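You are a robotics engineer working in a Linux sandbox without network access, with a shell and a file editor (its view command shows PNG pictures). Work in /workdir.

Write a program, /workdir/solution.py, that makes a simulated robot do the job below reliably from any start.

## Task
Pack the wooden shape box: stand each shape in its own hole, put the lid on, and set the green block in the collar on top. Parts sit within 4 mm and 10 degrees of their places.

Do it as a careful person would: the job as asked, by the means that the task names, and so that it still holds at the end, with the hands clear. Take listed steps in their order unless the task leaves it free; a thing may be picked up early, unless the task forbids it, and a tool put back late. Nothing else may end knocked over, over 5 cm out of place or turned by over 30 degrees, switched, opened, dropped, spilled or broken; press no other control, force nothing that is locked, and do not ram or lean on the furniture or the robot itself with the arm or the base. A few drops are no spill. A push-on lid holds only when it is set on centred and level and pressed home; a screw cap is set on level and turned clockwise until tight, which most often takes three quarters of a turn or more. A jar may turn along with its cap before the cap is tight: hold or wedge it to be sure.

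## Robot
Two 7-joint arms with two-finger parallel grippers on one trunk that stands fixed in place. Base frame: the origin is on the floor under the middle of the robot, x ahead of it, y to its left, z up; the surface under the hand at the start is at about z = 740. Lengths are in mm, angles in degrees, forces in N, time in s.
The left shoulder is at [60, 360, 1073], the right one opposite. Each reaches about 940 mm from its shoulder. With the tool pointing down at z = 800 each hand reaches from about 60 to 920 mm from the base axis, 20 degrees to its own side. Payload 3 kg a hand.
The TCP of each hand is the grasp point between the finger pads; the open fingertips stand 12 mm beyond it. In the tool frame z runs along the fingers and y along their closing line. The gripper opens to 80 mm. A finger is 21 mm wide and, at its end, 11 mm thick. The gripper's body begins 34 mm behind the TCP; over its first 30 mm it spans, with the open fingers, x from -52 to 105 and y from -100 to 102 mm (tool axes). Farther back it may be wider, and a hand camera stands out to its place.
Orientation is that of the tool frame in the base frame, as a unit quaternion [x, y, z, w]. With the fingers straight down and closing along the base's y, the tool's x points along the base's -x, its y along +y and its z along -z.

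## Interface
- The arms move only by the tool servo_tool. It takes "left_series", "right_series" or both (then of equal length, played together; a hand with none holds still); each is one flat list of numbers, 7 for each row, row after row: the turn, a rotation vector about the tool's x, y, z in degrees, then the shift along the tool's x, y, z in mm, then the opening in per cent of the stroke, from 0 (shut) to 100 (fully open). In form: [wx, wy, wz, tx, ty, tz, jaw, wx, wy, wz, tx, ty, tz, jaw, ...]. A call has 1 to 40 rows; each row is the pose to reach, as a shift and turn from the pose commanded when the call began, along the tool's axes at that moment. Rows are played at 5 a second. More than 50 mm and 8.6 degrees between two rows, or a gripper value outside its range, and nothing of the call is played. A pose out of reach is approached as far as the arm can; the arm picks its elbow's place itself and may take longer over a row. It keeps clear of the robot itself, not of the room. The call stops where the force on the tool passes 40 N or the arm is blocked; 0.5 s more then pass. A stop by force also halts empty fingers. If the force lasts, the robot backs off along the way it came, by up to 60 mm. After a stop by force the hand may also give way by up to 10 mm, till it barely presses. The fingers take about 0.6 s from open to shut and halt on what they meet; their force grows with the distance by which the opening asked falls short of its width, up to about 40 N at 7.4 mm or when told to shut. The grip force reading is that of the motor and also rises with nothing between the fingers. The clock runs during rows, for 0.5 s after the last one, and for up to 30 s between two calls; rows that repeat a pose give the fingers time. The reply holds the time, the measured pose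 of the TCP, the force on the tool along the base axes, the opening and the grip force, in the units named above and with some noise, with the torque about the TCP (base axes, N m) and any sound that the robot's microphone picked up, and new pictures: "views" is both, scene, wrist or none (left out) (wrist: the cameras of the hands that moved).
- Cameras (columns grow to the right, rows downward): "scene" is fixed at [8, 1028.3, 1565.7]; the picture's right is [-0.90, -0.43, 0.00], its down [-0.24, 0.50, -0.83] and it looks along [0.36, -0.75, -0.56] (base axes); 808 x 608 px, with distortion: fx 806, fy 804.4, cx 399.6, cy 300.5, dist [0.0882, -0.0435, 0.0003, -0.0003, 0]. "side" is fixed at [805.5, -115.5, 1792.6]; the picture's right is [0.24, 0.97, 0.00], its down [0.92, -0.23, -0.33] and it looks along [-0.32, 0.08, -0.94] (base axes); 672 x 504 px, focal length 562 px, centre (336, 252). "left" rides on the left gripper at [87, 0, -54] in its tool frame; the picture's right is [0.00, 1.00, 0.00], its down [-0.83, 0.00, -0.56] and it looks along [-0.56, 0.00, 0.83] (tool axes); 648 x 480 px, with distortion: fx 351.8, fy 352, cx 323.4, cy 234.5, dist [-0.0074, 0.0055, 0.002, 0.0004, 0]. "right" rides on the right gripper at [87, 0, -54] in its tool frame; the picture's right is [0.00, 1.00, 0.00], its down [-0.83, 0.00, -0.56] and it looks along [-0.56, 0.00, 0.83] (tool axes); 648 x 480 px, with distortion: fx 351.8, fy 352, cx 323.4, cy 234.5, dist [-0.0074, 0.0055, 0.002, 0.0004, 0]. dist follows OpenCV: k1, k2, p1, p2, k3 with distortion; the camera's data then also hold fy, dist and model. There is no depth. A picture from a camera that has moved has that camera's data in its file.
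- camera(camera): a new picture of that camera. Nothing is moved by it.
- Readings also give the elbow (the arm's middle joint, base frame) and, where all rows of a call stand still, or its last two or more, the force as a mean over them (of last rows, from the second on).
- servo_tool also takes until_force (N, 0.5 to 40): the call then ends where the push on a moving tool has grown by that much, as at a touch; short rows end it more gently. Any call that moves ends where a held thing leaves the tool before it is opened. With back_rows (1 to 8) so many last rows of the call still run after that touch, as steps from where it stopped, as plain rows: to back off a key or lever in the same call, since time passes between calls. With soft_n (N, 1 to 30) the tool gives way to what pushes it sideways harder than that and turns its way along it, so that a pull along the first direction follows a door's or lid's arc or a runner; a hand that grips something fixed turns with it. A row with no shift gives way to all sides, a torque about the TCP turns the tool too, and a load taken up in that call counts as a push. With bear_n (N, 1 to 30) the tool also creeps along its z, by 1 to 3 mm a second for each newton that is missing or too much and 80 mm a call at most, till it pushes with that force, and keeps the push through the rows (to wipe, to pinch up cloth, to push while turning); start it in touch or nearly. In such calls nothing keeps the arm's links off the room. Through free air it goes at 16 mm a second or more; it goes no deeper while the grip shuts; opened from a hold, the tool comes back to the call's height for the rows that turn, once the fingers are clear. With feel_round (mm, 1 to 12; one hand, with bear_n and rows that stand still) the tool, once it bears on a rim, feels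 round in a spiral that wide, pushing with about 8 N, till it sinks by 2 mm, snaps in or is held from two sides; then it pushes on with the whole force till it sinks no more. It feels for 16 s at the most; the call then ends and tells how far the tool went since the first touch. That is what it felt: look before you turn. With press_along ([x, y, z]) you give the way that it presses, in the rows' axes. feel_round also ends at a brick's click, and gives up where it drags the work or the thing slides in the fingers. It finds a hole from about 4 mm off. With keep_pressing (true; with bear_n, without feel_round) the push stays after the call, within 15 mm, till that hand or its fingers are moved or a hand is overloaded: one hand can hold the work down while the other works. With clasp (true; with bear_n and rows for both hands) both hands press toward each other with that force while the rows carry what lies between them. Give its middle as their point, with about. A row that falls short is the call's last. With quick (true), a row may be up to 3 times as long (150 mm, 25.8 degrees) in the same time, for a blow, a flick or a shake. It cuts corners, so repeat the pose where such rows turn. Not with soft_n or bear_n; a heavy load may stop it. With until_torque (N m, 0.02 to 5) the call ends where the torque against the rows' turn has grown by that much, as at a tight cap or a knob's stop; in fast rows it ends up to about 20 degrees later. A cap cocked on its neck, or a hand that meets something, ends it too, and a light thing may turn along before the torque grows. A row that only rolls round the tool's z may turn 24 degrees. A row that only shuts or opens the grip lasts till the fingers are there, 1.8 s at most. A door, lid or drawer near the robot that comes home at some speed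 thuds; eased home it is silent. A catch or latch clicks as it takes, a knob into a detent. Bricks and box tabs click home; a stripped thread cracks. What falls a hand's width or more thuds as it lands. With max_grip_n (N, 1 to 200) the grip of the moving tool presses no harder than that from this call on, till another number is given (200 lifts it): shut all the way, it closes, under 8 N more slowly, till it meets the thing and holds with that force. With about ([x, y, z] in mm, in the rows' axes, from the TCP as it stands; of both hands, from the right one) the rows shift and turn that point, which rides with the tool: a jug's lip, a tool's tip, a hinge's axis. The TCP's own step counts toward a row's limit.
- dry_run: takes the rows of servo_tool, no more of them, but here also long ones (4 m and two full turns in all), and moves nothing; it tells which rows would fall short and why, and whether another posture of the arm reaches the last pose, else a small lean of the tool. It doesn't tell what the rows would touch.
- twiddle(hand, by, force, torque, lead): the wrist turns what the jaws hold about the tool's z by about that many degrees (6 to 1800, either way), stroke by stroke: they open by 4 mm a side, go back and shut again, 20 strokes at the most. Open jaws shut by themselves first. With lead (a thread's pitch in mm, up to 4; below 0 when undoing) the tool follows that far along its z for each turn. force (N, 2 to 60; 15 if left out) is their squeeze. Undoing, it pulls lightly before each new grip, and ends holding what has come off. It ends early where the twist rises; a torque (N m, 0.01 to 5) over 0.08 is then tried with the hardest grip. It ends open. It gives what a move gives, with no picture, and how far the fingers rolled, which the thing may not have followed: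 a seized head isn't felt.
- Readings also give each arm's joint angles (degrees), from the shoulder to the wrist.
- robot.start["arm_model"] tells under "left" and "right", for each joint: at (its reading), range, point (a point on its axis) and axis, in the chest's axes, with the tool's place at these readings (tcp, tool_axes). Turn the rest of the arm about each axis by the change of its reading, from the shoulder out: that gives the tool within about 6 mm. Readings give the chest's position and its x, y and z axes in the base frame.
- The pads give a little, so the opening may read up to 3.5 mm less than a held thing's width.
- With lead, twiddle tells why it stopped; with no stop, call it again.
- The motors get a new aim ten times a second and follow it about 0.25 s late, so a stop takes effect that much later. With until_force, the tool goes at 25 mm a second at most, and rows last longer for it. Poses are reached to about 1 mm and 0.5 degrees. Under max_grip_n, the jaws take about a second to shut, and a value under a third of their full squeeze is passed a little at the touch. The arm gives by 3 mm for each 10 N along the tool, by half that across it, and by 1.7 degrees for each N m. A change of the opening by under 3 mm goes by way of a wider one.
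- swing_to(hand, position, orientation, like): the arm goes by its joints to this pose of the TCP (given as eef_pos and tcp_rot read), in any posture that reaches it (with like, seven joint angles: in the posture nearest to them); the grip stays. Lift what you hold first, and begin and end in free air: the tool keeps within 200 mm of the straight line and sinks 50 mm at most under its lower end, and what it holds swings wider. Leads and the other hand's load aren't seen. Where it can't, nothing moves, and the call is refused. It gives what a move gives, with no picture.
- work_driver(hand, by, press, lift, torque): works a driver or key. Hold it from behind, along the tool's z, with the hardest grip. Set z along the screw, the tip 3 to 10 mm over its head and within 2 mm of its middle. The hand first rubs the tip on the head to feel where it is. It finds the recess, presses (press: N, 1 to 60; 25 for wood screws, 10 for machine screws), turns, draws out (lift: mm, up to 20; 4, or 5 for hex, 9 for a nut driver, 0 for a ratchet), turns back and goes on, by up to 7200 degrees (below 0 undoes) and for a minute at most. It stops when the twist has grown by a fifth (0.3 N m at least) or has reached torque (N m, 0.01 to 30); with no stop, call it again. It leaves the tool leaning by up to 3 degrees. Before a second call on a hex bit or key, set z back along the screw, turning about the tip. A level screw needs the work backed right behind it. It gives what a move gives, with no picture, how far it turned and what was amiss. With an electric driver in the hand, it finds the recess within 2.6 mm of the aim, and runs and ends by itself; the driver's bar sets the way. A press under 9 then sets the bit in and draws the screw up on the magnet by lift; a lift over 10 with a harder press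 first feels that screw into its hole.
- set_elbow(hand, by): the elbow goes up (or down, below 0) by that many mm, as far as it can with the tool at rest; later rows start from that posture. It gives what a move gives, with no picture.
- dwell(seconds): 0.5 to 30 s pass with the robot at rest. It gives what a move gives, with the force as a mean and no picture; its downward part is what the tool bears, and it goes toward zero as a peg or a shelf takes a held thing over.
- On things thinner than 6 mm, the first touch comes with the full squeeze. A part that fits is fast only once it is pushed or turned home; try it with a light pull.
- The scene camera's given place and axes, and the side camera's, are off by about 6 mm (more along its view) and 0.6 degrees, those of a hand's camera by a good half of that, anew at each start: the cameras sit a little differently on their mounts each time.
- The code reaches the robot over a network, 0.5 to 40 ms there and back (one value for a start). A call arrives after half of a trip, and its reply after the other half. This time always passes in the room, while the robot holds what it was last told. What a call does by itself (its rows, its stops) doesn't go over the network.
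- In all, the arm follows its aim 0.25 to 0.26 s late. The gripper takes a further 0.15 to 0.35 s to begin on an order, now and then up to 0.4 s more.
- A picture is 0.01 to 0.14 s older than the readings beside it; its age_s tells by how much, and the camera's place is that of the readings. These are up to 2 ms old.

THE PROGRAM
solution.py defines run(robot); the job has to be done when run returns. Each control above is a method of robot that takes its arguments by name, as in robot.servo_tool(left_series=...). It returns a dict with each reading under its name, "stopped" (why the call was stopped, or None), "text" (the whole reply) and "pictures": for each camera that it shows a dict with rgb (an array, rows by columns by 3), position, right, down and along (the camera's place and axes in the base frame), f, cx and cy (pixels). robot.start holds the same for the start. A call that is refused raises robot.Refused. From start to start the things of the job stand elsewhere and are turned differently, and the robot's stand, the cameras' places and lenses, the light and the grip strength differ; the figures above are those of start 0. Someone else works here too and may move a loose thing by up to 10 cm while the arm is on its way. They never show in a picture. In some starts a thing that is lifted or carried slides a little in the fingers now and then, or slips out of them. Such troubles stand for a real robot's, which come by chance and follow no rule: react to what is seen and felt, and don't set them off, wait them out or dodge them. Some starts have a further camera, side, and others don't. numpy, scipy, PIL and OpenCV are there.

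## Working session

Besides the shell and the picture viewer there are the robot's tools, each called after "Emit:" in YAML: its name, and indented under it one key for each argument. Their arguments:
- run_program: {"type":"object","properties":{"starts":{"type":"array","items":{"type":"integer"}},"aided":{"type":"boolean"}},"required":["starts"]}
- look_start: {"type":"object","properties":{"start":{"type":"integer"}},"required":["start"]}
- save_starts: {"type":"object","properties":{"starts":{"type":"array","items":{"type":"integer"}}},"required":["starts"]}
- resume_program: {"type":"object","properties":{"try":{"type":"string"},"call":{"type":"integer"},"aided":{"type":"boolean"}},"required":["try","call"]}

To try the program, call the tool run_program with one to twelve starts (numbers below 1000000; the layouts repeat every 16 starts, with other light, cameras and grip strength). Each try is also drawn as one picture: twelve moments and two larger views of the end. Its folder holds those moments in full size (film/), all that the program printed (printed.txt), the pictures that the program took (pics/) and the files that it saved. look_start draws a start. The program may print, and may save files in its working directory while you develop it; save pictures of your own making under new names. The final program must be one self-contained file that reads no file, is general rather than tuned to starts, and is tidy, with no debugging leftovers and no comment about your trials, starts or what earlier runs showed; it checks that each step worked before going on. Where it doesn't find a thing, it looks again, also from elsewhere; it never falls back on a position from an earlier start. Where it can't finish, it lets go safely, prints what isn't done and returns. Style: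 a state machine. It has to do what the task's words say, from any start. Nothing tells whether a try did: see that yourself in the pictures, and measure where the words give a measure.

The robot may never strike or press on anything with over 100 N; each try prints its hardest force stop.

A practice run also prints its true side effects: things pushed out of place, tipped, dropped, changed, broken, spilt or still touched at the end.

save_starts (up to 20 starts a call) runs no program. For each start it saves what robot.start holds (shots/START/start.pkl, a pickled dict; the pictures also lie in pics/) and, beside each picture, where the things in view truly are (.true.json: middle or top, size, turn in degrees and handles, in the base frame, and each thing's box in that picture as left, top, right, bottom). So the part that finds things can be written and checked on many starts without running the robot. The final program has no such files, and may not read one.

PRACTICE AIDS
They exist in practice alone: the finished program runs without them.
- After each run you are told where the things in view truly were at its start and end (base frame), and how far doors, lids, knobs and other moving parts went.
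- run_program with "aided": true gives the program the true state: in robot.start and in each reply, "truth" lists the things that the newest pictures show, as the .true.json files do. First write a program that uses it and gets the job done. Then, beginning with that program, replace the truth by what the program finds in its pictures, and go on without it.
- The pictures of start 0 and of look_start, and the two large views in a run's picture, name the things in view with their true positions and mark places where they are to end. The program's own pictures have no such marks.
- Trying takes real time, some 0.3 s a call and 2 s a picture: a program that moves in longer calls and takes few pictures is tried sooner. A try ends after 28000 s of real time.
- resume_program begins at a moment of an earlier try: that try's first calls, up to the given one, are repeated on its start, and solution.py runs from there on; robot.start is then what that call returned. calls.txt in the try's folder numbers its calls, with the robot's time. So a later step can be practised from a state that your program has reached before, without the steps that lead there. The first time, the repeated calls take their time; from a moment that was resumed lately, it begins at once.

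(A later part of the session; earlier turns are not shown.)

```bash
cd /workdir; ls; ls runs; wc -l src/*.py; cat runs/007_start0/trace.txt | head -400
```

```text
build.py
cal.pkl
calL.npy
calR.npy
collect.py
core.py
ex_common.py
glib.py
logs.py
mont.py
pics
runs
shots
showlog.py
solution.py
src
start0
t1.py
t10.py
t11.py
t12.py
t13.py
t14.py
t2.py
t3.py
t4.py
t5.py
t6.py
t7.py
t8.py
t9.py
v
002_start0
003_start0
004_start0
005_start17
005_start18
005_start19
005_start20
005_start21
005_start22
005_start23
005_start24
006_start25
006_start26
006_start27
006_start28
006_start29
006_start30
006_start31
006_start32
007_start0
  163 src/a_geometry.py
  162 src/b_things.py
  319 src/c_seeing.py
  163 src/d_finding.py
  148 src/e_moving.py
  216 src/f_planning.py
  553 src/g_job.py
   61 src/z_dev.py
 1785 total
SURVEY  1s
  #2 l 4.0 [381.6, 479.6, 1030.2] w 80.2 F [-0.2, 0.0, 0.4] 
  #4 r 6.2 [456.2, -219.1, 1025.9] w 80.0 F [0.3, 0.4, 0.1] views=wrist 
  #6 r 8.7 [655.7, -197.8, 1040.0] w 80.0 F [0.1, 0.3, -0.2] views=wrist 
  #8 r 12.6 [378.1, -481.3, 1028.7] w 80.0 F [-0.2, 0.1, -0.6] 
  #10 l 14.7 [494.6, 441.1, 1053.8] w 80.2 F [-0.5, 0.0, -0.2] views=wrist 
  #12 l 17.7 [653.5, 227.6, 1037.8] w 80.2 F [-0.4, 0.0, 0.5] views=wrist 
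  #14 l 20.5 [454.7, 150.6, 1026.0] w 80.2 F [-0.3, 0.4, -0.3] views=wrist 
CALIBRATE  99s
  #16 l 55.6 [602.4, 41.7, 929.6] w 80.2 F [0.7, 0.1, 0.4] views=wrist 
  #18 l 59.8 [613.6, 12.5, 930.3] w 80.2 F [0.4, -1.5, 0.4] views=wrist 
  #20 l 62.4 [531.8, 65.5, 940.8] w 80.2 F [0.2, -0.2, 0.1] views=wrist 
  #22 l 66.6 [579.6, 6.1, 930.3] w 80.2 F [0.1, 0.2, -0.3] views=wrist 
  cal 1.0 [594.98, 25.13, 739.68, -90.4, 0.02] [4.05, -3.0, -2.04]
  #24 l 72.9 [378.5, 479.3, 1027.1] w 80.2 F [-0.9, 0.0, -0.1] 
  #26 r 77.7 [576.6, 40.2, 930.1] w 80.0 F [0.1, 1.0, 0.4] views=wrist 
  #28 r 81.9 [606.8, 34.5, 931.0] w 80.0 F [-0.4, 0.2, -0.2] views=wrist 
  #30 r 84.5 [527.2, -22.9, 941.4] w 80.0 F [1.2, -0.1, 0.8] views=wrist 
  #32 r 88.7 [598.6, 2.7, 927.7] w 80.0 F [0.2, 0.1, 0.1] views=wrist 
  cal 1.0 [594.97, 25.22, 739.22, -90.02, 0.08] [4.31, -2.96, -0.41]
MAP  103s
  map star [720.0, -333.0, 759.0, 29.0, 0.0]
  map parallelogram [746.0, -132.0, 759.0, 118.0, 0.0]
  map clover [413.0, 22.0, 759.0, 39.0, 0.0]
  map rectangle [618.0, -369.0, 759.0, 115.0, 0.0]
  map diamond [452.0, -126.0, 759.0, 53.0, 0.0]
  map square [697.0, -255.0, 759.0, 22.0, 0.0]
  map oval [557.0, -176.0, 759.0, 76.0, 0.0]
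  map hexagon [357.0, -227.0, 759.0, 1.0, 0.0]
  map lid [552.0, 274.0, 739.0, 74.0, 0.0]
  map green block [495.0, -248.0, 759.0, 33.0, 0.0]
  map box [595.0, 25.0, 739.0, -90.0, 0.0]
  map leaflet [808.0, -46.0, 741.0, -3.0, 91.0]
  map ball in its dish [800.0, -421.0, 739.0, 0.0, 0.0]
CHOOSE  153s
  plan star right packs 2.41 pick [718.0, -334.0, 774.0, 101.0, 0.0, -0.0] put [660.0, 91.0, 804.0, -18.0, -0.0, 0.0] w 38.33 51.33
LOOK star 153s
  #34 r 123.0 [718.5, -333.2, 860.2] w 50.8 F [-0.7, -0.7, -1.3] views=wrist 
  thing True q 0.96 sup 0.96 n 68 [720.26, -333.16, 759.45, 27.39, 0.0]
  plan star right packs 0.06 pick [718.0, -333.0, 774.0, 99.0, -0.0, -0.0] put [660.0, 91.0, 804.0, -18.0, -0.0, 0.0] w 38.33 51.33
GRASP star 155s
  #35 r 126.0 [717.5, -333.6, 804.4] w 50.8 F [-0.7, -0.1, 0.4] views=wrist 
  #36 r 129.1 [719.3, -334.2, 773.7] w 50.8 F [-0.6, -0.4, 0.4] until_force=6 
  #37 r 130.8 [719.3, -334.2, 773.7] w 36.6 F [0.5, -0.3, -0.2] 
  #38 r 133.2 [717.6, -333.7, 859.6] w 36.6 F [0.1, -0.4, 0.7] views=wrist 
  hold 0.95 moved [-0.2, -0.6, 0.1, 0.1, -0.0, 3.0]
CARRY star 155s
  #40 r 138.5 [657.9, 86.0, 859.5] w 36.2 F [0.6, -0.1, -0.5] views=wrist 
  hold 0.9 moved [-2.0, -0.0, 0.0, -0.0, -0.0, 3.9]
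  holder True [594.69, 25.25, 739.17, -90.03, 0.11]
INSERT star 155s
  #41 r 140.3 [661.1, 85.9, 830.4] w 36.2 F [0.2, 0.4, -0.4] views=wrist 
  hold 0.98 moved [-0.0, -0.0, 0.1, -0.0, -0.0, -0.3]
  holder True [594.86, 25.27, 739.39, -89.99, 0.16]
  #42 r 142.7 [658.5, 84.5, 821.6] w 36.2 F [0.1, -0.1, -0.4] until_force=5 stopped in row 7 (right hand): the force on the tool changed by as much as was asked; the commanded pose now l
  #43 r 161.6 [657.4, 82.5, 804.8] w 36.1 F [1.2, -6.2, 5.7] bear_n=8 feel_round=5 
RELEASE star 156s
  #44 r 163.5 [657.3, 82.4, 804.8] w 43.9 F [-0.4, 0.2, 0.4] 
  #45 r 165.0 [656.4, 85.9, 824.8] w 43.9 F [0.5, 0.1, -0.1] 
  #46 r 166.6 [654.9, 85.3, 880.4] w 80.1 F [0.2, 0.3, -0.8] views=wrist 
  holder True [592.31, 22.11, 739.29, -90.19, 0.15]
  seated star True q 0.85 sup 0.85 n 39 [-0.8, 0.1, 0.7, 0.6, 0.3]
CHOOSE star 156s
  plan parallelogram right packs 3.44 pick [747.0, -130.0, 774.0, 5.0, 0.0, -0.0] put [656.0, 22.0, 804.0, 156.0, -0.0, 0.0] w 29.33 42.33
LOOK parallelogram 157s
  #48 r 174.0 [747.4, -130.9, 860.4] w 48.0 F [0.5, -0.1, -0.3] views=wrist 
  thing True q 1.00 sup 1.00 n 60 [746.7, -130.99, 759.45, 117.75, 0.0]
  plan parallelogram right packs 0.07 pick [747.0, -131.0, 774.0, 4.0, 0.0, -0.0] put [656.0, 22.0, 804.0, 156.0, -0.0, 0.0] w 29.33 42.33
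GRASP parallelogram 158s
  #49 r 176.8 [747.0, -131.1, 805.3] w 42.0 F [-0.4, 0.1, -0.4] views=wrist 
  #50 r 180.1 [747.7, -129.8, 773.6] w 42.0 F [-0.5, -0.5, -0.2] until_force=6 
  #51 r 182.1 [747.9, -130.1, 773.6] w 28.4 F [0.2, 0.5, 0.3] 
  #52 r 184.4 [747.2, -129.1, 859.4] w 28.4 F [1.1, 0.7, 1.1] views=wrist 
  hold 0.85 moved [0.1, -0.2, -0.1, 0.1, -0.0, 0.7]
CARRY parallelogram 158s
  #54 r 187.7 [658.7, 20.5, 859.7] w 28.4 F [-0.4, 0.9, -0.1] views=wrist 
  hold 0.91 moved [-0.3, -0.1, -0.0, -0.0, 0.0, -1.5]
  holder True [592.46, 22.08, 739.28, -90.23, 0.05]
INSERT parallelogram 159s
  #55 r 189.7 [657.8, 21.3, 829.8] w 28.1 F [0.1, -0.3, -0.2] views=wrist 
  hold 0.97 moved [-1.3, 0.2, 6.2, 0.9, 4.6, -0.3]
  holder True [592.55, 22.1, 739.26, -90.2, 0.14]
  #56 r 193.1 [654.5, 21.4, 810.3] w 28.1 F [0.1, 0.6, 0.2] until_force=5 stopped in row 12 (right hand): the force on the tool changed by as much as was asked; the commanded pose now 
RELEASE parallelogram 159s
  #57 r 194.6 [654.5, 21.4, 810.3] w 36.4 F [-0.4, 1.3, 0.4] 
  #58 r 196.1 [655.6, 21.4, 834.4] w 36.4 F [-0.1, 0.4, 0.5] 
  #59 r 197.6 [654.4, 22.4, 891.1] w 80.1 F [-0.7, 1.3, 0.1] views=wrist 
  holder True [592.77, 22.0, 739.3, -90.17, 0.12]
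  seated parallelogram True q 1.00 sup 1.00 n 38 [0.4, 1.4, -0.5, 0.6, 1.3]
CHOOSE parallelogram 160s
  plan clover right packs 1.93 pick [413.0, 22.0, 775.0, -6.0, -0.0, -0.0] put [656.0, -42.0, 805.0, 45.0, -0.0, -0.0] w 36.09 49.09
LOOK clover 160s
  #61 r 202.4 [413.2, 23.0, 859.7] w 49.1 F [0.3, 0.5, -0.2] views=wrist 
  thing True q 0.82 sup 0.82 n 73 [413.61, 21.38, 759.44, 39.94, 0.0]
  plan clover right packs 0.06 pick [414.0, 21.0, 775.0, -5.0, -0.0, 0.0] put [656.0, -42.0, 805.0, 45.0, -0.0, -0.0] w 36.09 49.09
GRASP clover 161s
  #62 r 204.8 [412.7, 21.3, 806.7] w 49.1 F [0.2, -0.4, 0.3] views=wrist 
  #63 r 208.0 [414.6, 19.8, 773.2] w 49.1 F [0.4, 0.7, -0.4] until_force=6 
  #64 r 209.8 [414.6, 19.8, 773.3] w 34.4 F [-0.5, 0.3, 0.3] 
  #65 r 212.1 [415.5, 20.4, 859.0] w 34.4 F [0.2, 1.0, 0.5] views=wrist 
  hold 0.88 moved [-0.1, -0.3, -0.0, -0.0, -0.0, -0.2]
CARRY clover 161s
  #67 r 216.0 [656.4, -42.3, 860.2] w 34.4 F [0.1, 1.0, -0.4] views=wrist 
  hold 0.95 moved [-0.1, -0.0, 0.1, 0.0, 0.0, -0.2]
  holder True [592.53, 22.03, 739.27, -90.19, 0.16]
INSERT clover 162s
  #68 r 218.2 [655.9, -41.1, 829.2] w 34.4 F [0.3, 0.8, -0.2] views=wrist 
  hold 0.74 moved [0.0, 0.1, -0.0, -0.0, -0.0, -1.0]
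  holder True [592.25, 22.18, 739.56, -90.2, 0.16]
  #69 r 221.4 [656.7, -41.0, 803.4] w 34.4 F [-0.4, -0.3, -0.5] until_force=5 stopped in row 11 (right hand): the force on the tool changed by as much as was asked; the commanded pose now 
RELEASE clover 162s
  #70 r 223.2 [656.7, -40.9, 803.5] w 42.5 F [0.0, 0.3, 0.5] 
  #71 r 224.7 [656.8, -41.1, 827.5] w 42.5 F [-0.9, -0.1, -0.9] 
  #72 r 226.2 [658.0, -41.8, 882.7] w 79.5 F [0.1, 0.6, -0.2] views=wrist 
  holder True [592.68, 22.15, 739.28, -90.22, 0.19]
  seated clover True q 0.85 sup 0.85 n 46 [-0.6, 0.1, 0.1, -1.5, 0.2]
CHOOSE clover 163s
  plan rectangle right packs 2.48 pick [619.0, -369.0, 774.0, 28.0, 0.0, 0.0] put [593.0, 86.0, 804.0, 180.0, 0.0, -0.0] w 24.0 37.0
LOOK rectangle 163s
  #74 r 231.1 [620.1, -370.2, 860.2] w 47.5 F [-1.2, -0.9, 0.1] views=wrist 
  thing True q 0.98 sup 0.98 n 64 [618.85, -368.67, 759.45, 117.8, 0.0]
  plan rectangle right packs 0.08 pick [619.0, -369.0, 774.0, 28.0, 0.0, 0.0] put [593.0, 86.0, 804.0, 180.0, 0.0, -0.0] w 24.0 37.0
GRASP rectangle 164s
  #75 r 234.1 [616.3, -367.9, 805.3] w 36.8 F [0.4, 0.9, 0.6] views=wrist 
  #76 r 237.3 [618.9, -368.1, 773.2] w 36.8 F [-0.2, -0.6, 0.2] until_force=6 
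  #77 r 238.9 [618.9, -368.1, 773.1] w 23.3 F [-0.3, 0.5, -0.5] 
  #78 r 241.2 [619.5, -367.6, 859.0] w 23.3 F [-0.2, 0.1, -1.1] views=wrist 
  hold 1.0 moved [0.1, -0.1, -0.1, -0.0, -0.0, 1.1]
CARRY rectangle 165s
  #80 r 248.4 [591.9, 85.2, 857.8] w 23.3 F [0.3, -0.6, -0.3] views=wrist 
  hold 0.97 moved [0.1, -0.0, -0.1, 0.0, -0.1, -0.1]
  holder True [592.35, 21.97, 739.29, -90.15, 0.17]
INSERT rectangle 166s
  #81 r 250.3 [590.4, 86.9, 829.3] w 23.3 F [-0.2, -0.2, -0.3] views=wrist 
  hold 0.91 moved [0.3, -0.0, -0.1, 0.0, -0.1, -0.0]
  holder True [594.0, 22.25, 740.14, -90.67, 0.21]
  #82 r 252.7 [595.2, 85.2, 820.8] w 23.3 F [0.4, -0.2, 0.5] until_force=5 stopped in row 7 (right hand): the force on the tool changed by as much as was asked; the commanded pose now l
  #83 r 258.3 [591.5, 86.5, 803.2] w 23.3 F [0.9, -1.2, 0.8] bear_n=8 feel_round=5 stopped in row 3 (right hand): it sank and bears again, or is held from two sides; the commanded pose is now t
RELEASE rectangle 166s
  #84 r 260.0 [591.5, 86.6, 803.2] w 31.3 F [0.6, -0.1, 0.5] 
  #85 r 261.5 [591.3, 86.5, 828.4] w 31.3 F [-0.7, -0.1, -0.3] 
  #86 r 263.0 [592.2, 86.5, 881.5] w 79.8 F [0.0, -0.1, -0.1] views=wrist 
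  holder True [592.21, 21.99, 739.39, -90.19, 0.22]
  seated rectangle True q 0.83 sup 0.83 n 46 [-0.0, 0.3, 1.8, 0.4, 0.8]
CHOOSE rectangle 167s
  plan diamond right packs 1.9 pick [452.0, -127.0, 774.0, 184.0, 0.0, 0.0] put [592.0, -42.0, 804.0, 39.0, 0.0, 0.0] w 31.0 44.0
LOOK diamond 167s
  #88 r 267.8 [450.8, -125.5, 862.8] w 47.9 F [-0.4, 0.2, 0.0] views=wrist 
  thing True q 0.72 sup 0.72 n 64 [452.56, -126.9, 759.44, 53.71, 0.0]
  plan diamond right packs 0.14 pick [453.0, -127.0, 774.0, 183.0, 0.0, 0.0] put [592.0, -42.0, 804.0, 39.0, 0.0, 0.0] w 31.0 44.0
GRASP diamond 169s
  #89 r 271.4 [454.3, -129.5, 802.5] w 43.6 F [-0.7, -0.1, -0.6] views=wrist 
  #90 r 274.4 [450.8, -125.8, 775.1] w 43.6 F [0.0, 0.1, -0.7] until_force=6 
  #91 r 275.9 [450.8, -125.9, 775.2] w 30.1 F [0.5, 0.0, 0.2] 
  #92 r 278.2 [452.2, -127.5, 859.6] w 30.1 F [0.1, -0.9, -0.1] views=wrist 
  hold 1.0 moved [-0.4, 0.0, -0.1, 0.0, -0.0, 0.4]
CARRY diamond 169s
  #94 r 285.0 [592.0, -38.7, 862.8] w 30.1 F [1.1, -0.6, -1.0] views=wrist 
  hold 0.95 moved [0.1, -0.1, -0.0, 0.0, -0.0, 0.0]
  holder True [592.22, 21.8, 739.42, -90.16, 0.15]
INSERT diamond 170s
  #95 r 287.1 [592.7, -42.0, 831.3] w 30.1 F [0.1, 0.3, -1.5] views=wrist 
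  hold 0.95 moved [0.2, 0.1, 0.0, -0.0, 0.0, -0.6]
  holder True [592.5, 21.82, 739.66, -90.22, 0.13]
  #96 r 290.4 [595.0, -41.1, 805.2] w 30.1 F [-0.3, -0.8, 0.6] until_force=5 stopped in row 12 (right hand): the force on the tool changed by as much as was asked; the commanded pose now 
RELEASE diamond 170s
  #97 r 292.2 [595.0, -41.1, 805.2] w 38.2 F [0.4, -0.1, 0.5] 
  #98 r 293.7 [595.2, -41.0, 829.0] w 38.2 F [-0.1, -0.3, 0.3] 
  #99 r 295.2 [594.7, -42.5, 884.9] w 79.6 F [-1.0, -0.9, 0.0] views=wrist 
  holder True [592.4, 21.93, 739.31, -90.18, 0.14]
  seated diamond True q 0.88 sup 0.88 n 42 [0.1, 1.4, 0.3, -0.2, 0.8]
CHOOSE diamond 171s
  plan square right packs 1.89 pick [697.0, -255.0, 774.0, 20.0, -0.0, -0.0] put [529.0, 86.0, 804.0, 20.0, 0.0, 0.0] w 28.3 41.3
LOOK square 171s
  #101 r 299.6 [696.3, -253.3, 860.3] w 47.6 F [0.6, 0.9, -0.4] views=wrist 
  thing True q 1.00 sup 1.00 n 60 [697.22, -254.48, 759.46, 20.85, 0.0]
  plan square right packs 0.07 pick [697.0, -254.0, 774.0, 21.0, -0.0, -0.0] put [529.0, 86.0, 804.0, 20.0, 0.0, 0.0] w 28.3 41.3
GRASP square 172s
  #102 r 302.2 [699.6, -253.4, 803.8] w 41.6 F [0.0, 0.5, -0.2] views=wrist 
  #103 r 305.1 [696.3, -256.6, 775.6] w 41.6 F [-0.4, 0.1, 0.4] until_force=6 
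  #104 r 306.6 [696.2, -256.7, 775.5] w 27.5 F [0.2, -0.2, -0.9] 
  #105 r 308.9 [696.2, -257.6, 860.0] w 27.5 F [0.4, 0.3, -0.3] views=wrist 
  hold 0.81 moved [0.3, -0.1, -0.0, -0.1, -0.0, -0.2]
CARRY square 172s
  #107 r 314.0 [528.4, 85.7, 863.3] w 27.5 F [1.1, 0.3, -0.3] views=wrist 
  hold 0.97 moved [0.1, 0.2, -0.9, 0.1, 6.0, 0.1]
  holder True [592.31, 22.09, 739.12, -90.2, 0.22]
INSERT square 173s
  #108 r 316.1 [530.3, 85.1, 830.2] w 27.5 F [0.4, 0.2, -0.7] views=wrist 
  hold 0.94 moved [0.2, 0.1, -0.0, -0.1, -0.0, -0.2]
  holder True [592.59, 21.88, 739.13, -90.23, 0.16]
  #109 r 318.9 [530.7, 82.3, 806.2] w 27.5 F [-1.2, -0.6, 0.2] until_force=5 stopped in row 10 (right hand): the force on the tool changed by as much as was asked; the commanded pose now 
RELEASE square 173s
  #110 r 320.9 [530.7, 82.3, 806.1] w 35.3 F [0.2, 0.3, 0.3] 
  #111 r 322.4 [530.2, 81.3, 829.7] w 35.3 F [0.9, 0.1, -0.3] 
  #112 r 323.9 [529.6, 82.1, 886.5] w 79.5 F [-0.6, 1.3, 0.0] views=wrist 
  holder True [592.36, 22.16, 739.12, -90.13, 0.12]
  seated square True q 0.80 sup 0.80 n 41 [0.9, 0.4, 1.8, -0.4, 0.3]
CHOOSE square 173s
  plan oval right packs 2.26 pick [557.0, -176.0, 774.0, 76.0, -0.0, 0.0] put [528.0, 22.0, 804.0, 90.0, -0.0, 0.0] w 31.3 44.3
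LOOK oval 174s
  #114 r 328.3 [557.9, -177.1, 858.3] w 47.6 F [0.9, -0.2, -0.1] views=wrist 
  thing True q 0.84 sup 0.84 n 64 [557.47, -176.87, 759.46, 75.22, 0.0]
  plan oval right packs 0.06 pick [557.0, -177.0, 774.0, 75.0, -0.0, 0.0] put [528.0, 22.0, 804.0, 90.0, -0.0, 0.0] w 31.3 44.3
GRASP oval 174s
  #115 r 330.6 [556.6, -176.7, 804.3] w 44.9 F [0.9, 0.1, 0.1] views=wrist 
  #116 r 333.8 [557.5, -175.3, 774.9] w 44.9 F [0.2, 0.1, 0.3] until_force=6 
  #117 r 335.3 [557.5, -175.3, 774.8] w 29.4 F [0.4, 0.2, 0.1] 
  #118 r 337.6 [557.5, -176.1, 859.6] w 29.4 F [-0.1, 0.7, 0.8] views=wrist 
  hold 0.93 moved [0.9, 0.1, -0.1, -0.0, -0.0, 0.2]
CARRY oval 175s
  #120 r 341.3 [529.6, 24.0, 863.3] w 29.4 F [0.4, 0.0, 0.1] views=wrist 
  hold 0.98 moved [0.1, -0.1, -0.1, 0.0, -0.1, 0.1]
  holder True [592.56, 21.92, 739.04, -90.21, 0.13]
INSERT oval 175s
  #121 r 343.5 [528.9, 24.7, 831.3] w 29.4 F [0.2, 0.4, -0.3] views=wrist 
  hold 0.95 moved [0.1, 0.1, -0.0, -0.0, -0.0, -0.3]
  holder True [592.69, 22.01, 739.25, -90.2, 0.12]
  #122 r 346.5 [528.0, 23.1, 805.1] w 29.4 F [0.6, -0.1, -0.4] until_force=5 stopped in row 11 (right hand): the force on the tool changed by as much as was asked; the commanded pose now 
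RELEASE oval 176s
  #123 r 348.1 [526.7, 22.9, 805.0] w 37.5 F [0.3, -0.1, -1.3] 
  #124 r 349.6 [527.5, 23.3, 829.0] w 37.5 F [0.0, 0.5, -0.9] 
  #125 r 351.1 [526.9, 24.3, 885.4] w 79.8 F [0.4, 0.0, -0.2] views=wrist 
  holder True [592.47, 22.08, 738.92, -90.18, 0.17]
  seated oval True q 0.97 sup 0.97 n 38 [0.3, -1.0, 0.8, -0.4, 1.1]
CHOOSE oval 176s
  plan hexagon left packs 5.0 pick [358.0, -227.0, 774.0, 2.0, 0.0, -0.0] put [528.0, -42.0, 804.0, -30.0, 0.0, 0.0] w 33.18 46.18
LOOK hexagon 176s
  #127 r 356.5 [382.2, -479.2, 1030.3] w 79.8 F [-0.2, -0.9, 0.5] 
  #129 l 363.1 [356.4, -225.2, 858.8] w 48.0 F [-0.1, -0.8, -0.2] views=wrist 
  thing True q 0.85 sup 0.85 n 60 [357.03, -227.18, 759.45, 1.24, 0.0]
  plan hexagon left packs 0.22 pick [357.0, -227.0, 774.0, 1.0, 0.0, 0.0] put [528.0, -42.0, 804.0, -30.0, 0.0, 0.0] w 33.18 46.18
GRASP hexagon 177s
  #130 l 365.2 [356.9, -227.8, 805.5] w 46.4 F [-0.3, 0.6, 0.4] views=wrist 
  #131 l 368.4 [358.1, -227.8, 775.1] w 46.4 F [-0.3, -0.3, -0.6] until_force=6 
  #132 l 369.9 [358.1, -227.8, 775.2] w 32.6 F [0.0, 0.2, 0.4] 
  #133 l 372.2 [361.0, -226.6, 858.0] w 31.8 F [0.4, 0.6, 1.0] views=wrist 
  hold 1.0 moved [0.2, 0.4, 4.9, -0.4, -1.1, 0.6]
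CARRY hexagon 178s
  #135 l 375.6 [526.5, -43.5, 866.4] w 31.8 F [1.0, 0.0, 0.1] views=wrist 
  hold 0.89 moved [-0.1, -0.1, 0.0, 0.0, 0.0, -0.8]
  holder True [593.09, 21.78, 739.47, -90.6, 0.12]
INSERT hexagon 178s
  #136 l 377.4 [529.4, -42.9, 835.1] w 31.8 F [0.2, 0.1, 0.4] views=wrist 
  hold 0.97 moved [0.0, 0.1, 0.0, 0.0, 0.0, -0.3]
  holder True [593.17, 21.63, 739.6, -90.61, 0.09]
  #137 l 380.4 [530.1, -42.6, 810.8] w 31.8 F [-0.7, 0.1, 0.3] until_force=5 stopped in row 11 (left hand): the force on the tool changed by as much as was asked; the commanded pose now l
RELEASE hexagon 178s
  #138 l 381.9 [530.1, -42.6, 810.8] w 39.9 F [-0.1, 0.0, 0.3] 
  #139 l 383.4 [529.5, -42.2, 833.1] w 39.9 F [0.4, 0.3, 0.6] 
  #140 l 384.9 [528.2, -42.6, 891.3] w 79.9 F [-0.5, 0.0, -0.8] views=wrist 
  holder True [593.35, 21.69, 739.73, -90.63, 0.15]
  seated hexagon True q 0.82 sup 0.82 n 38 [-0.5, 0.4, 0.7, -1.5, 0.7]
CHOOSE hexagon 179s
INSPECT hexagon 179s
  #142 l 388.6 [587.6, 27.1, 938.7] w 79.9 F [-0.4, -0.5, -0.2] views=wrist 
  #144 l 392.4 [616.0, 15.2, 936.2] w 79.9 F [0.2, 0.2, -0.7] views=wrist 
  holder True [592.46, 21.98, 739.54, -90.59, 0.15]
  seated star True q 0.91 sup 0.91 n 75 [-1.4, -0.1, 0.0, 0.4, 0.7]
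  seated parallelogram True q 0.90 sup 0.90 n 62 [-0.2, 0.8, 0.1, 1.0, 1.4]
  seated clover True q 0.76 sup 0.76 n 85 [-0.5, 0.3, -0.1, -1.5, 0.1]
  seated rectangle True q 0.87 sup 0.87 n 77 [-1.3, 1.5, 0.1, 0.2, 1.3]
  seated diamond True q 0.91 sup 0.91 n 64 [0.3, 2.0, -0.7, -0.6, 0.7]
  seated square True q 0.70 sup 0.70 n 82 [-0.2, 0.5, 0.7, -0.0, 0.6]
  seated oval True q 0.91 sup 0.91 n 76 [0.3, -1.2, 0.0, -0.5, 0.5]
  seated hexagon True q 0.83 sup 0.83 n 64 [-0.2, 0.7, 0.3, -1.3, 0.7]
CHOOSE hexagon 182s
  plan lid left packs 2.03 pick [552.0, 274.0, 803.0, -16.0, 0.0, 0.0] put [592.0, 22.0, 833.0, -181.0, 0.0, 0.0] w 48.74 61.74
LOOK lid 183s
  #146 l 399.3 [553.6, 273.8, 902.1] w 62.2 F [-0.2, 0.0, 1.0] views=wrist 
  thing True q 0.98 sup 0.98 n 193 [552.18, 275.45, 739.48, 73.37, 0.0]
  plan lid left packs 0.07 pick [552.0, 275.0, 803.0, -17.0, -0.0, 0.0] put [592.0, 22.0, 833.0, -181.0, 0.0, 0.0] w 48.74 61.74
GRASP lid 183s
  #147 l 401.5 [551.1, 274.4, 834.2] w 62.2 F [-0.6, -0.2, 0.7] views=wrist 
  #148 l 404.5 [553.0, 276.9, 803.4] w 62.2 F [0.0, 0.3, 0.2] until_force=6 
  #149 l 406.2 [552.6, 276.9, 803.5] w 48.2 F [-0.2, 0.2, 1.6] 
  #150 l 408.6 [551.2, 277.8, 890.0] w 48.2 F [-0.8, -0.3, -2.4] views=wrist 
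  hold 0.78 moved [0.5, 0.3, -0.4, -0.0, -0.1, 0.1]
CARRY lid 183s
  #152 l 412.2 [594.5, 18.9, 889.2] w 47.9 F [-0.2, -0.2, -3.2] views=wrist 
  hold 0.8 moved [0.2, 0.0, 7.0, -0.0, 0.1, 0.1]
INSERT lid 184s
  #153 l 414.0 [591.0, 23.1, 865.5] w 47.9 F [-0.1, 0.2, -3.2] views=wrist 
  hold 0.81 moved [-0.1, 0.0, 0.0, 0.0, -0.0, 0.0]
  #154 l 416.8 [593.2, 21.7, 840.4] w 47.9 F [-0.2, 0.7, -3.0] until_force=5 stopped in row 11 (left hand): the force on the tool changed by as much as was asked; the commanded pose now l
RELEASE lid 184s
  #155 l 418.1 [593.3, 21.7, 840.4] w 56.2 F [0.0, -0.6, -0.3] 
  #156 l 419.7 [594.7, 22.0, 863.6] w 56.2 F [-0.3, 0.6, 0.5] 
  #157 l 421.4 [593.7, 20.6, 959.6] w 80.0 F [0.4, 0.0, -0.4] views=wrist 
  seated lid True q 1.00 sup 1.00 n 193 [0.5, 0.4, 0.0, -0.0, 0.1]
CHOOSE lid 184s
  plan green block right packs 1.9 pick [496.0, -249.0, 774.0, -10.0, 0.0, 0.0] put [593.0, 21.0, 854.0, -1.0, -0.0, 0.0] w 33.31 46.31
LOOK green block 184s
  #159 l 426.4 [379.8, 480.8, 1032.8] w 80.0 F [-0.4, 0.5, -0.4] 
  #161 r 430.3 [496.5, -248.9, 860.0] w 48.3 F [-0.6, -1.0, -0.7] views=wrist 
  thing True q 0.89 sup 0.89 n 64 [496.43, -248.22, 759.45, 31.91, 0.0]
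  plan green block right packs 0.08 pick [496.0, -248.0, 774.0, -13.0, 0.0, 0.0] put [593.0, 21.0, 854.0, -1.0, -0.0, 0.0] w 33.31 46.31
GRASP green block 185s
  #162 r 432.9 [495.8, -247.8, 802.8] w 46.2 F [-0.5, 0.2, -0.1] views=wrist 
  #163 r 435.9 [496.7, -247.1, 775.8] w 46.2 F [0.5, -1.0, -0.2] until_force=6 
  #164 r 437.4 [496.6, -246.9, 775.6] w 32.4 F [0.5, 0.3, 0.2] 
  #165 r 439.7 [497.2, -248.1, 859.7] w 32.4 F [0.3, 1.1, 0.0] views=wrist 
  hold 1.0 moved [0.5, -0.1, 0.0, -0.0, -0.0, 0.6]
CARRY green block 185s
  #167 r 444.8 [589.8, 22.0, 914.1] w 32.4 F [0.4, -0.5, -0.6] views=wrist 
  hold 1.0 moved [-0.0, -0.0, -0.0, -0.0, -0.0, 0.2]
  holder True [592.71, 21.07, 769.43, -90.24, 0.1]
INSERT green block 186s
  #168 r 446.7 [595.5, 22.1, 877.9] w 32.4 F [-0.3, 0.6, 0.8] views=wrist 
  hold 0.92 moved [0.1, -0.0, -0.0, 0.0, -0.0, -1.0]
  holder True [592.88, 20.72, 769.33, -90.23, 0.14]
  #169 r 449.5 [591.7, 21.0, 855.8] w 32.4 F [0.8, -1.2, -0.3] until_force=5 stopped in row 10 (right hand): the force on the tool changed by as much as was asked; the commanded pose now 
RELEASE green block 186s
  #170 r 451.0 [591.7, 21.0, 855.8] w 40.4 F [-0.4, -0.7, 0.1] 
  #171 r 452.5 [592.8, 20.2, 879.9] w 40.4 F [0.0, 0.0, 0.2] 
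  #172 r 454.1 [591.9, 21.3, 935.2] w 80.1 F [0.7, 0.9, -0.6] views=wrist 
  holder True [592.08, 20.64, 769.66, -90.29, 0.22]
  seated green block True q 0.90 sup 0.90 n 41 [0.0, -0.6, 0.6, -0.6, 0.5]
CHOOSE green block 187s
CONFIRM green block 187s
  #174 r 458.3 [590.4, 14.2, 988.0] w 80.1 F [-0.9, -0.7, -0.1] views=wrist 
  seated lid True q 0.85 sup 0.85 n 196 [1.0, -0.1, 0.1, 0.1, 0.4]
  seated green block True q 0.77 sup 0.77 n 39 [-0.6, -0.2, -0.2, -0.0, 0.4]
FINISH green block 187s
  #176 r 463.5 [379.6, -477.5, 1031.1] w 80.1 F [-1.0, 0.8, 0.1] 
```

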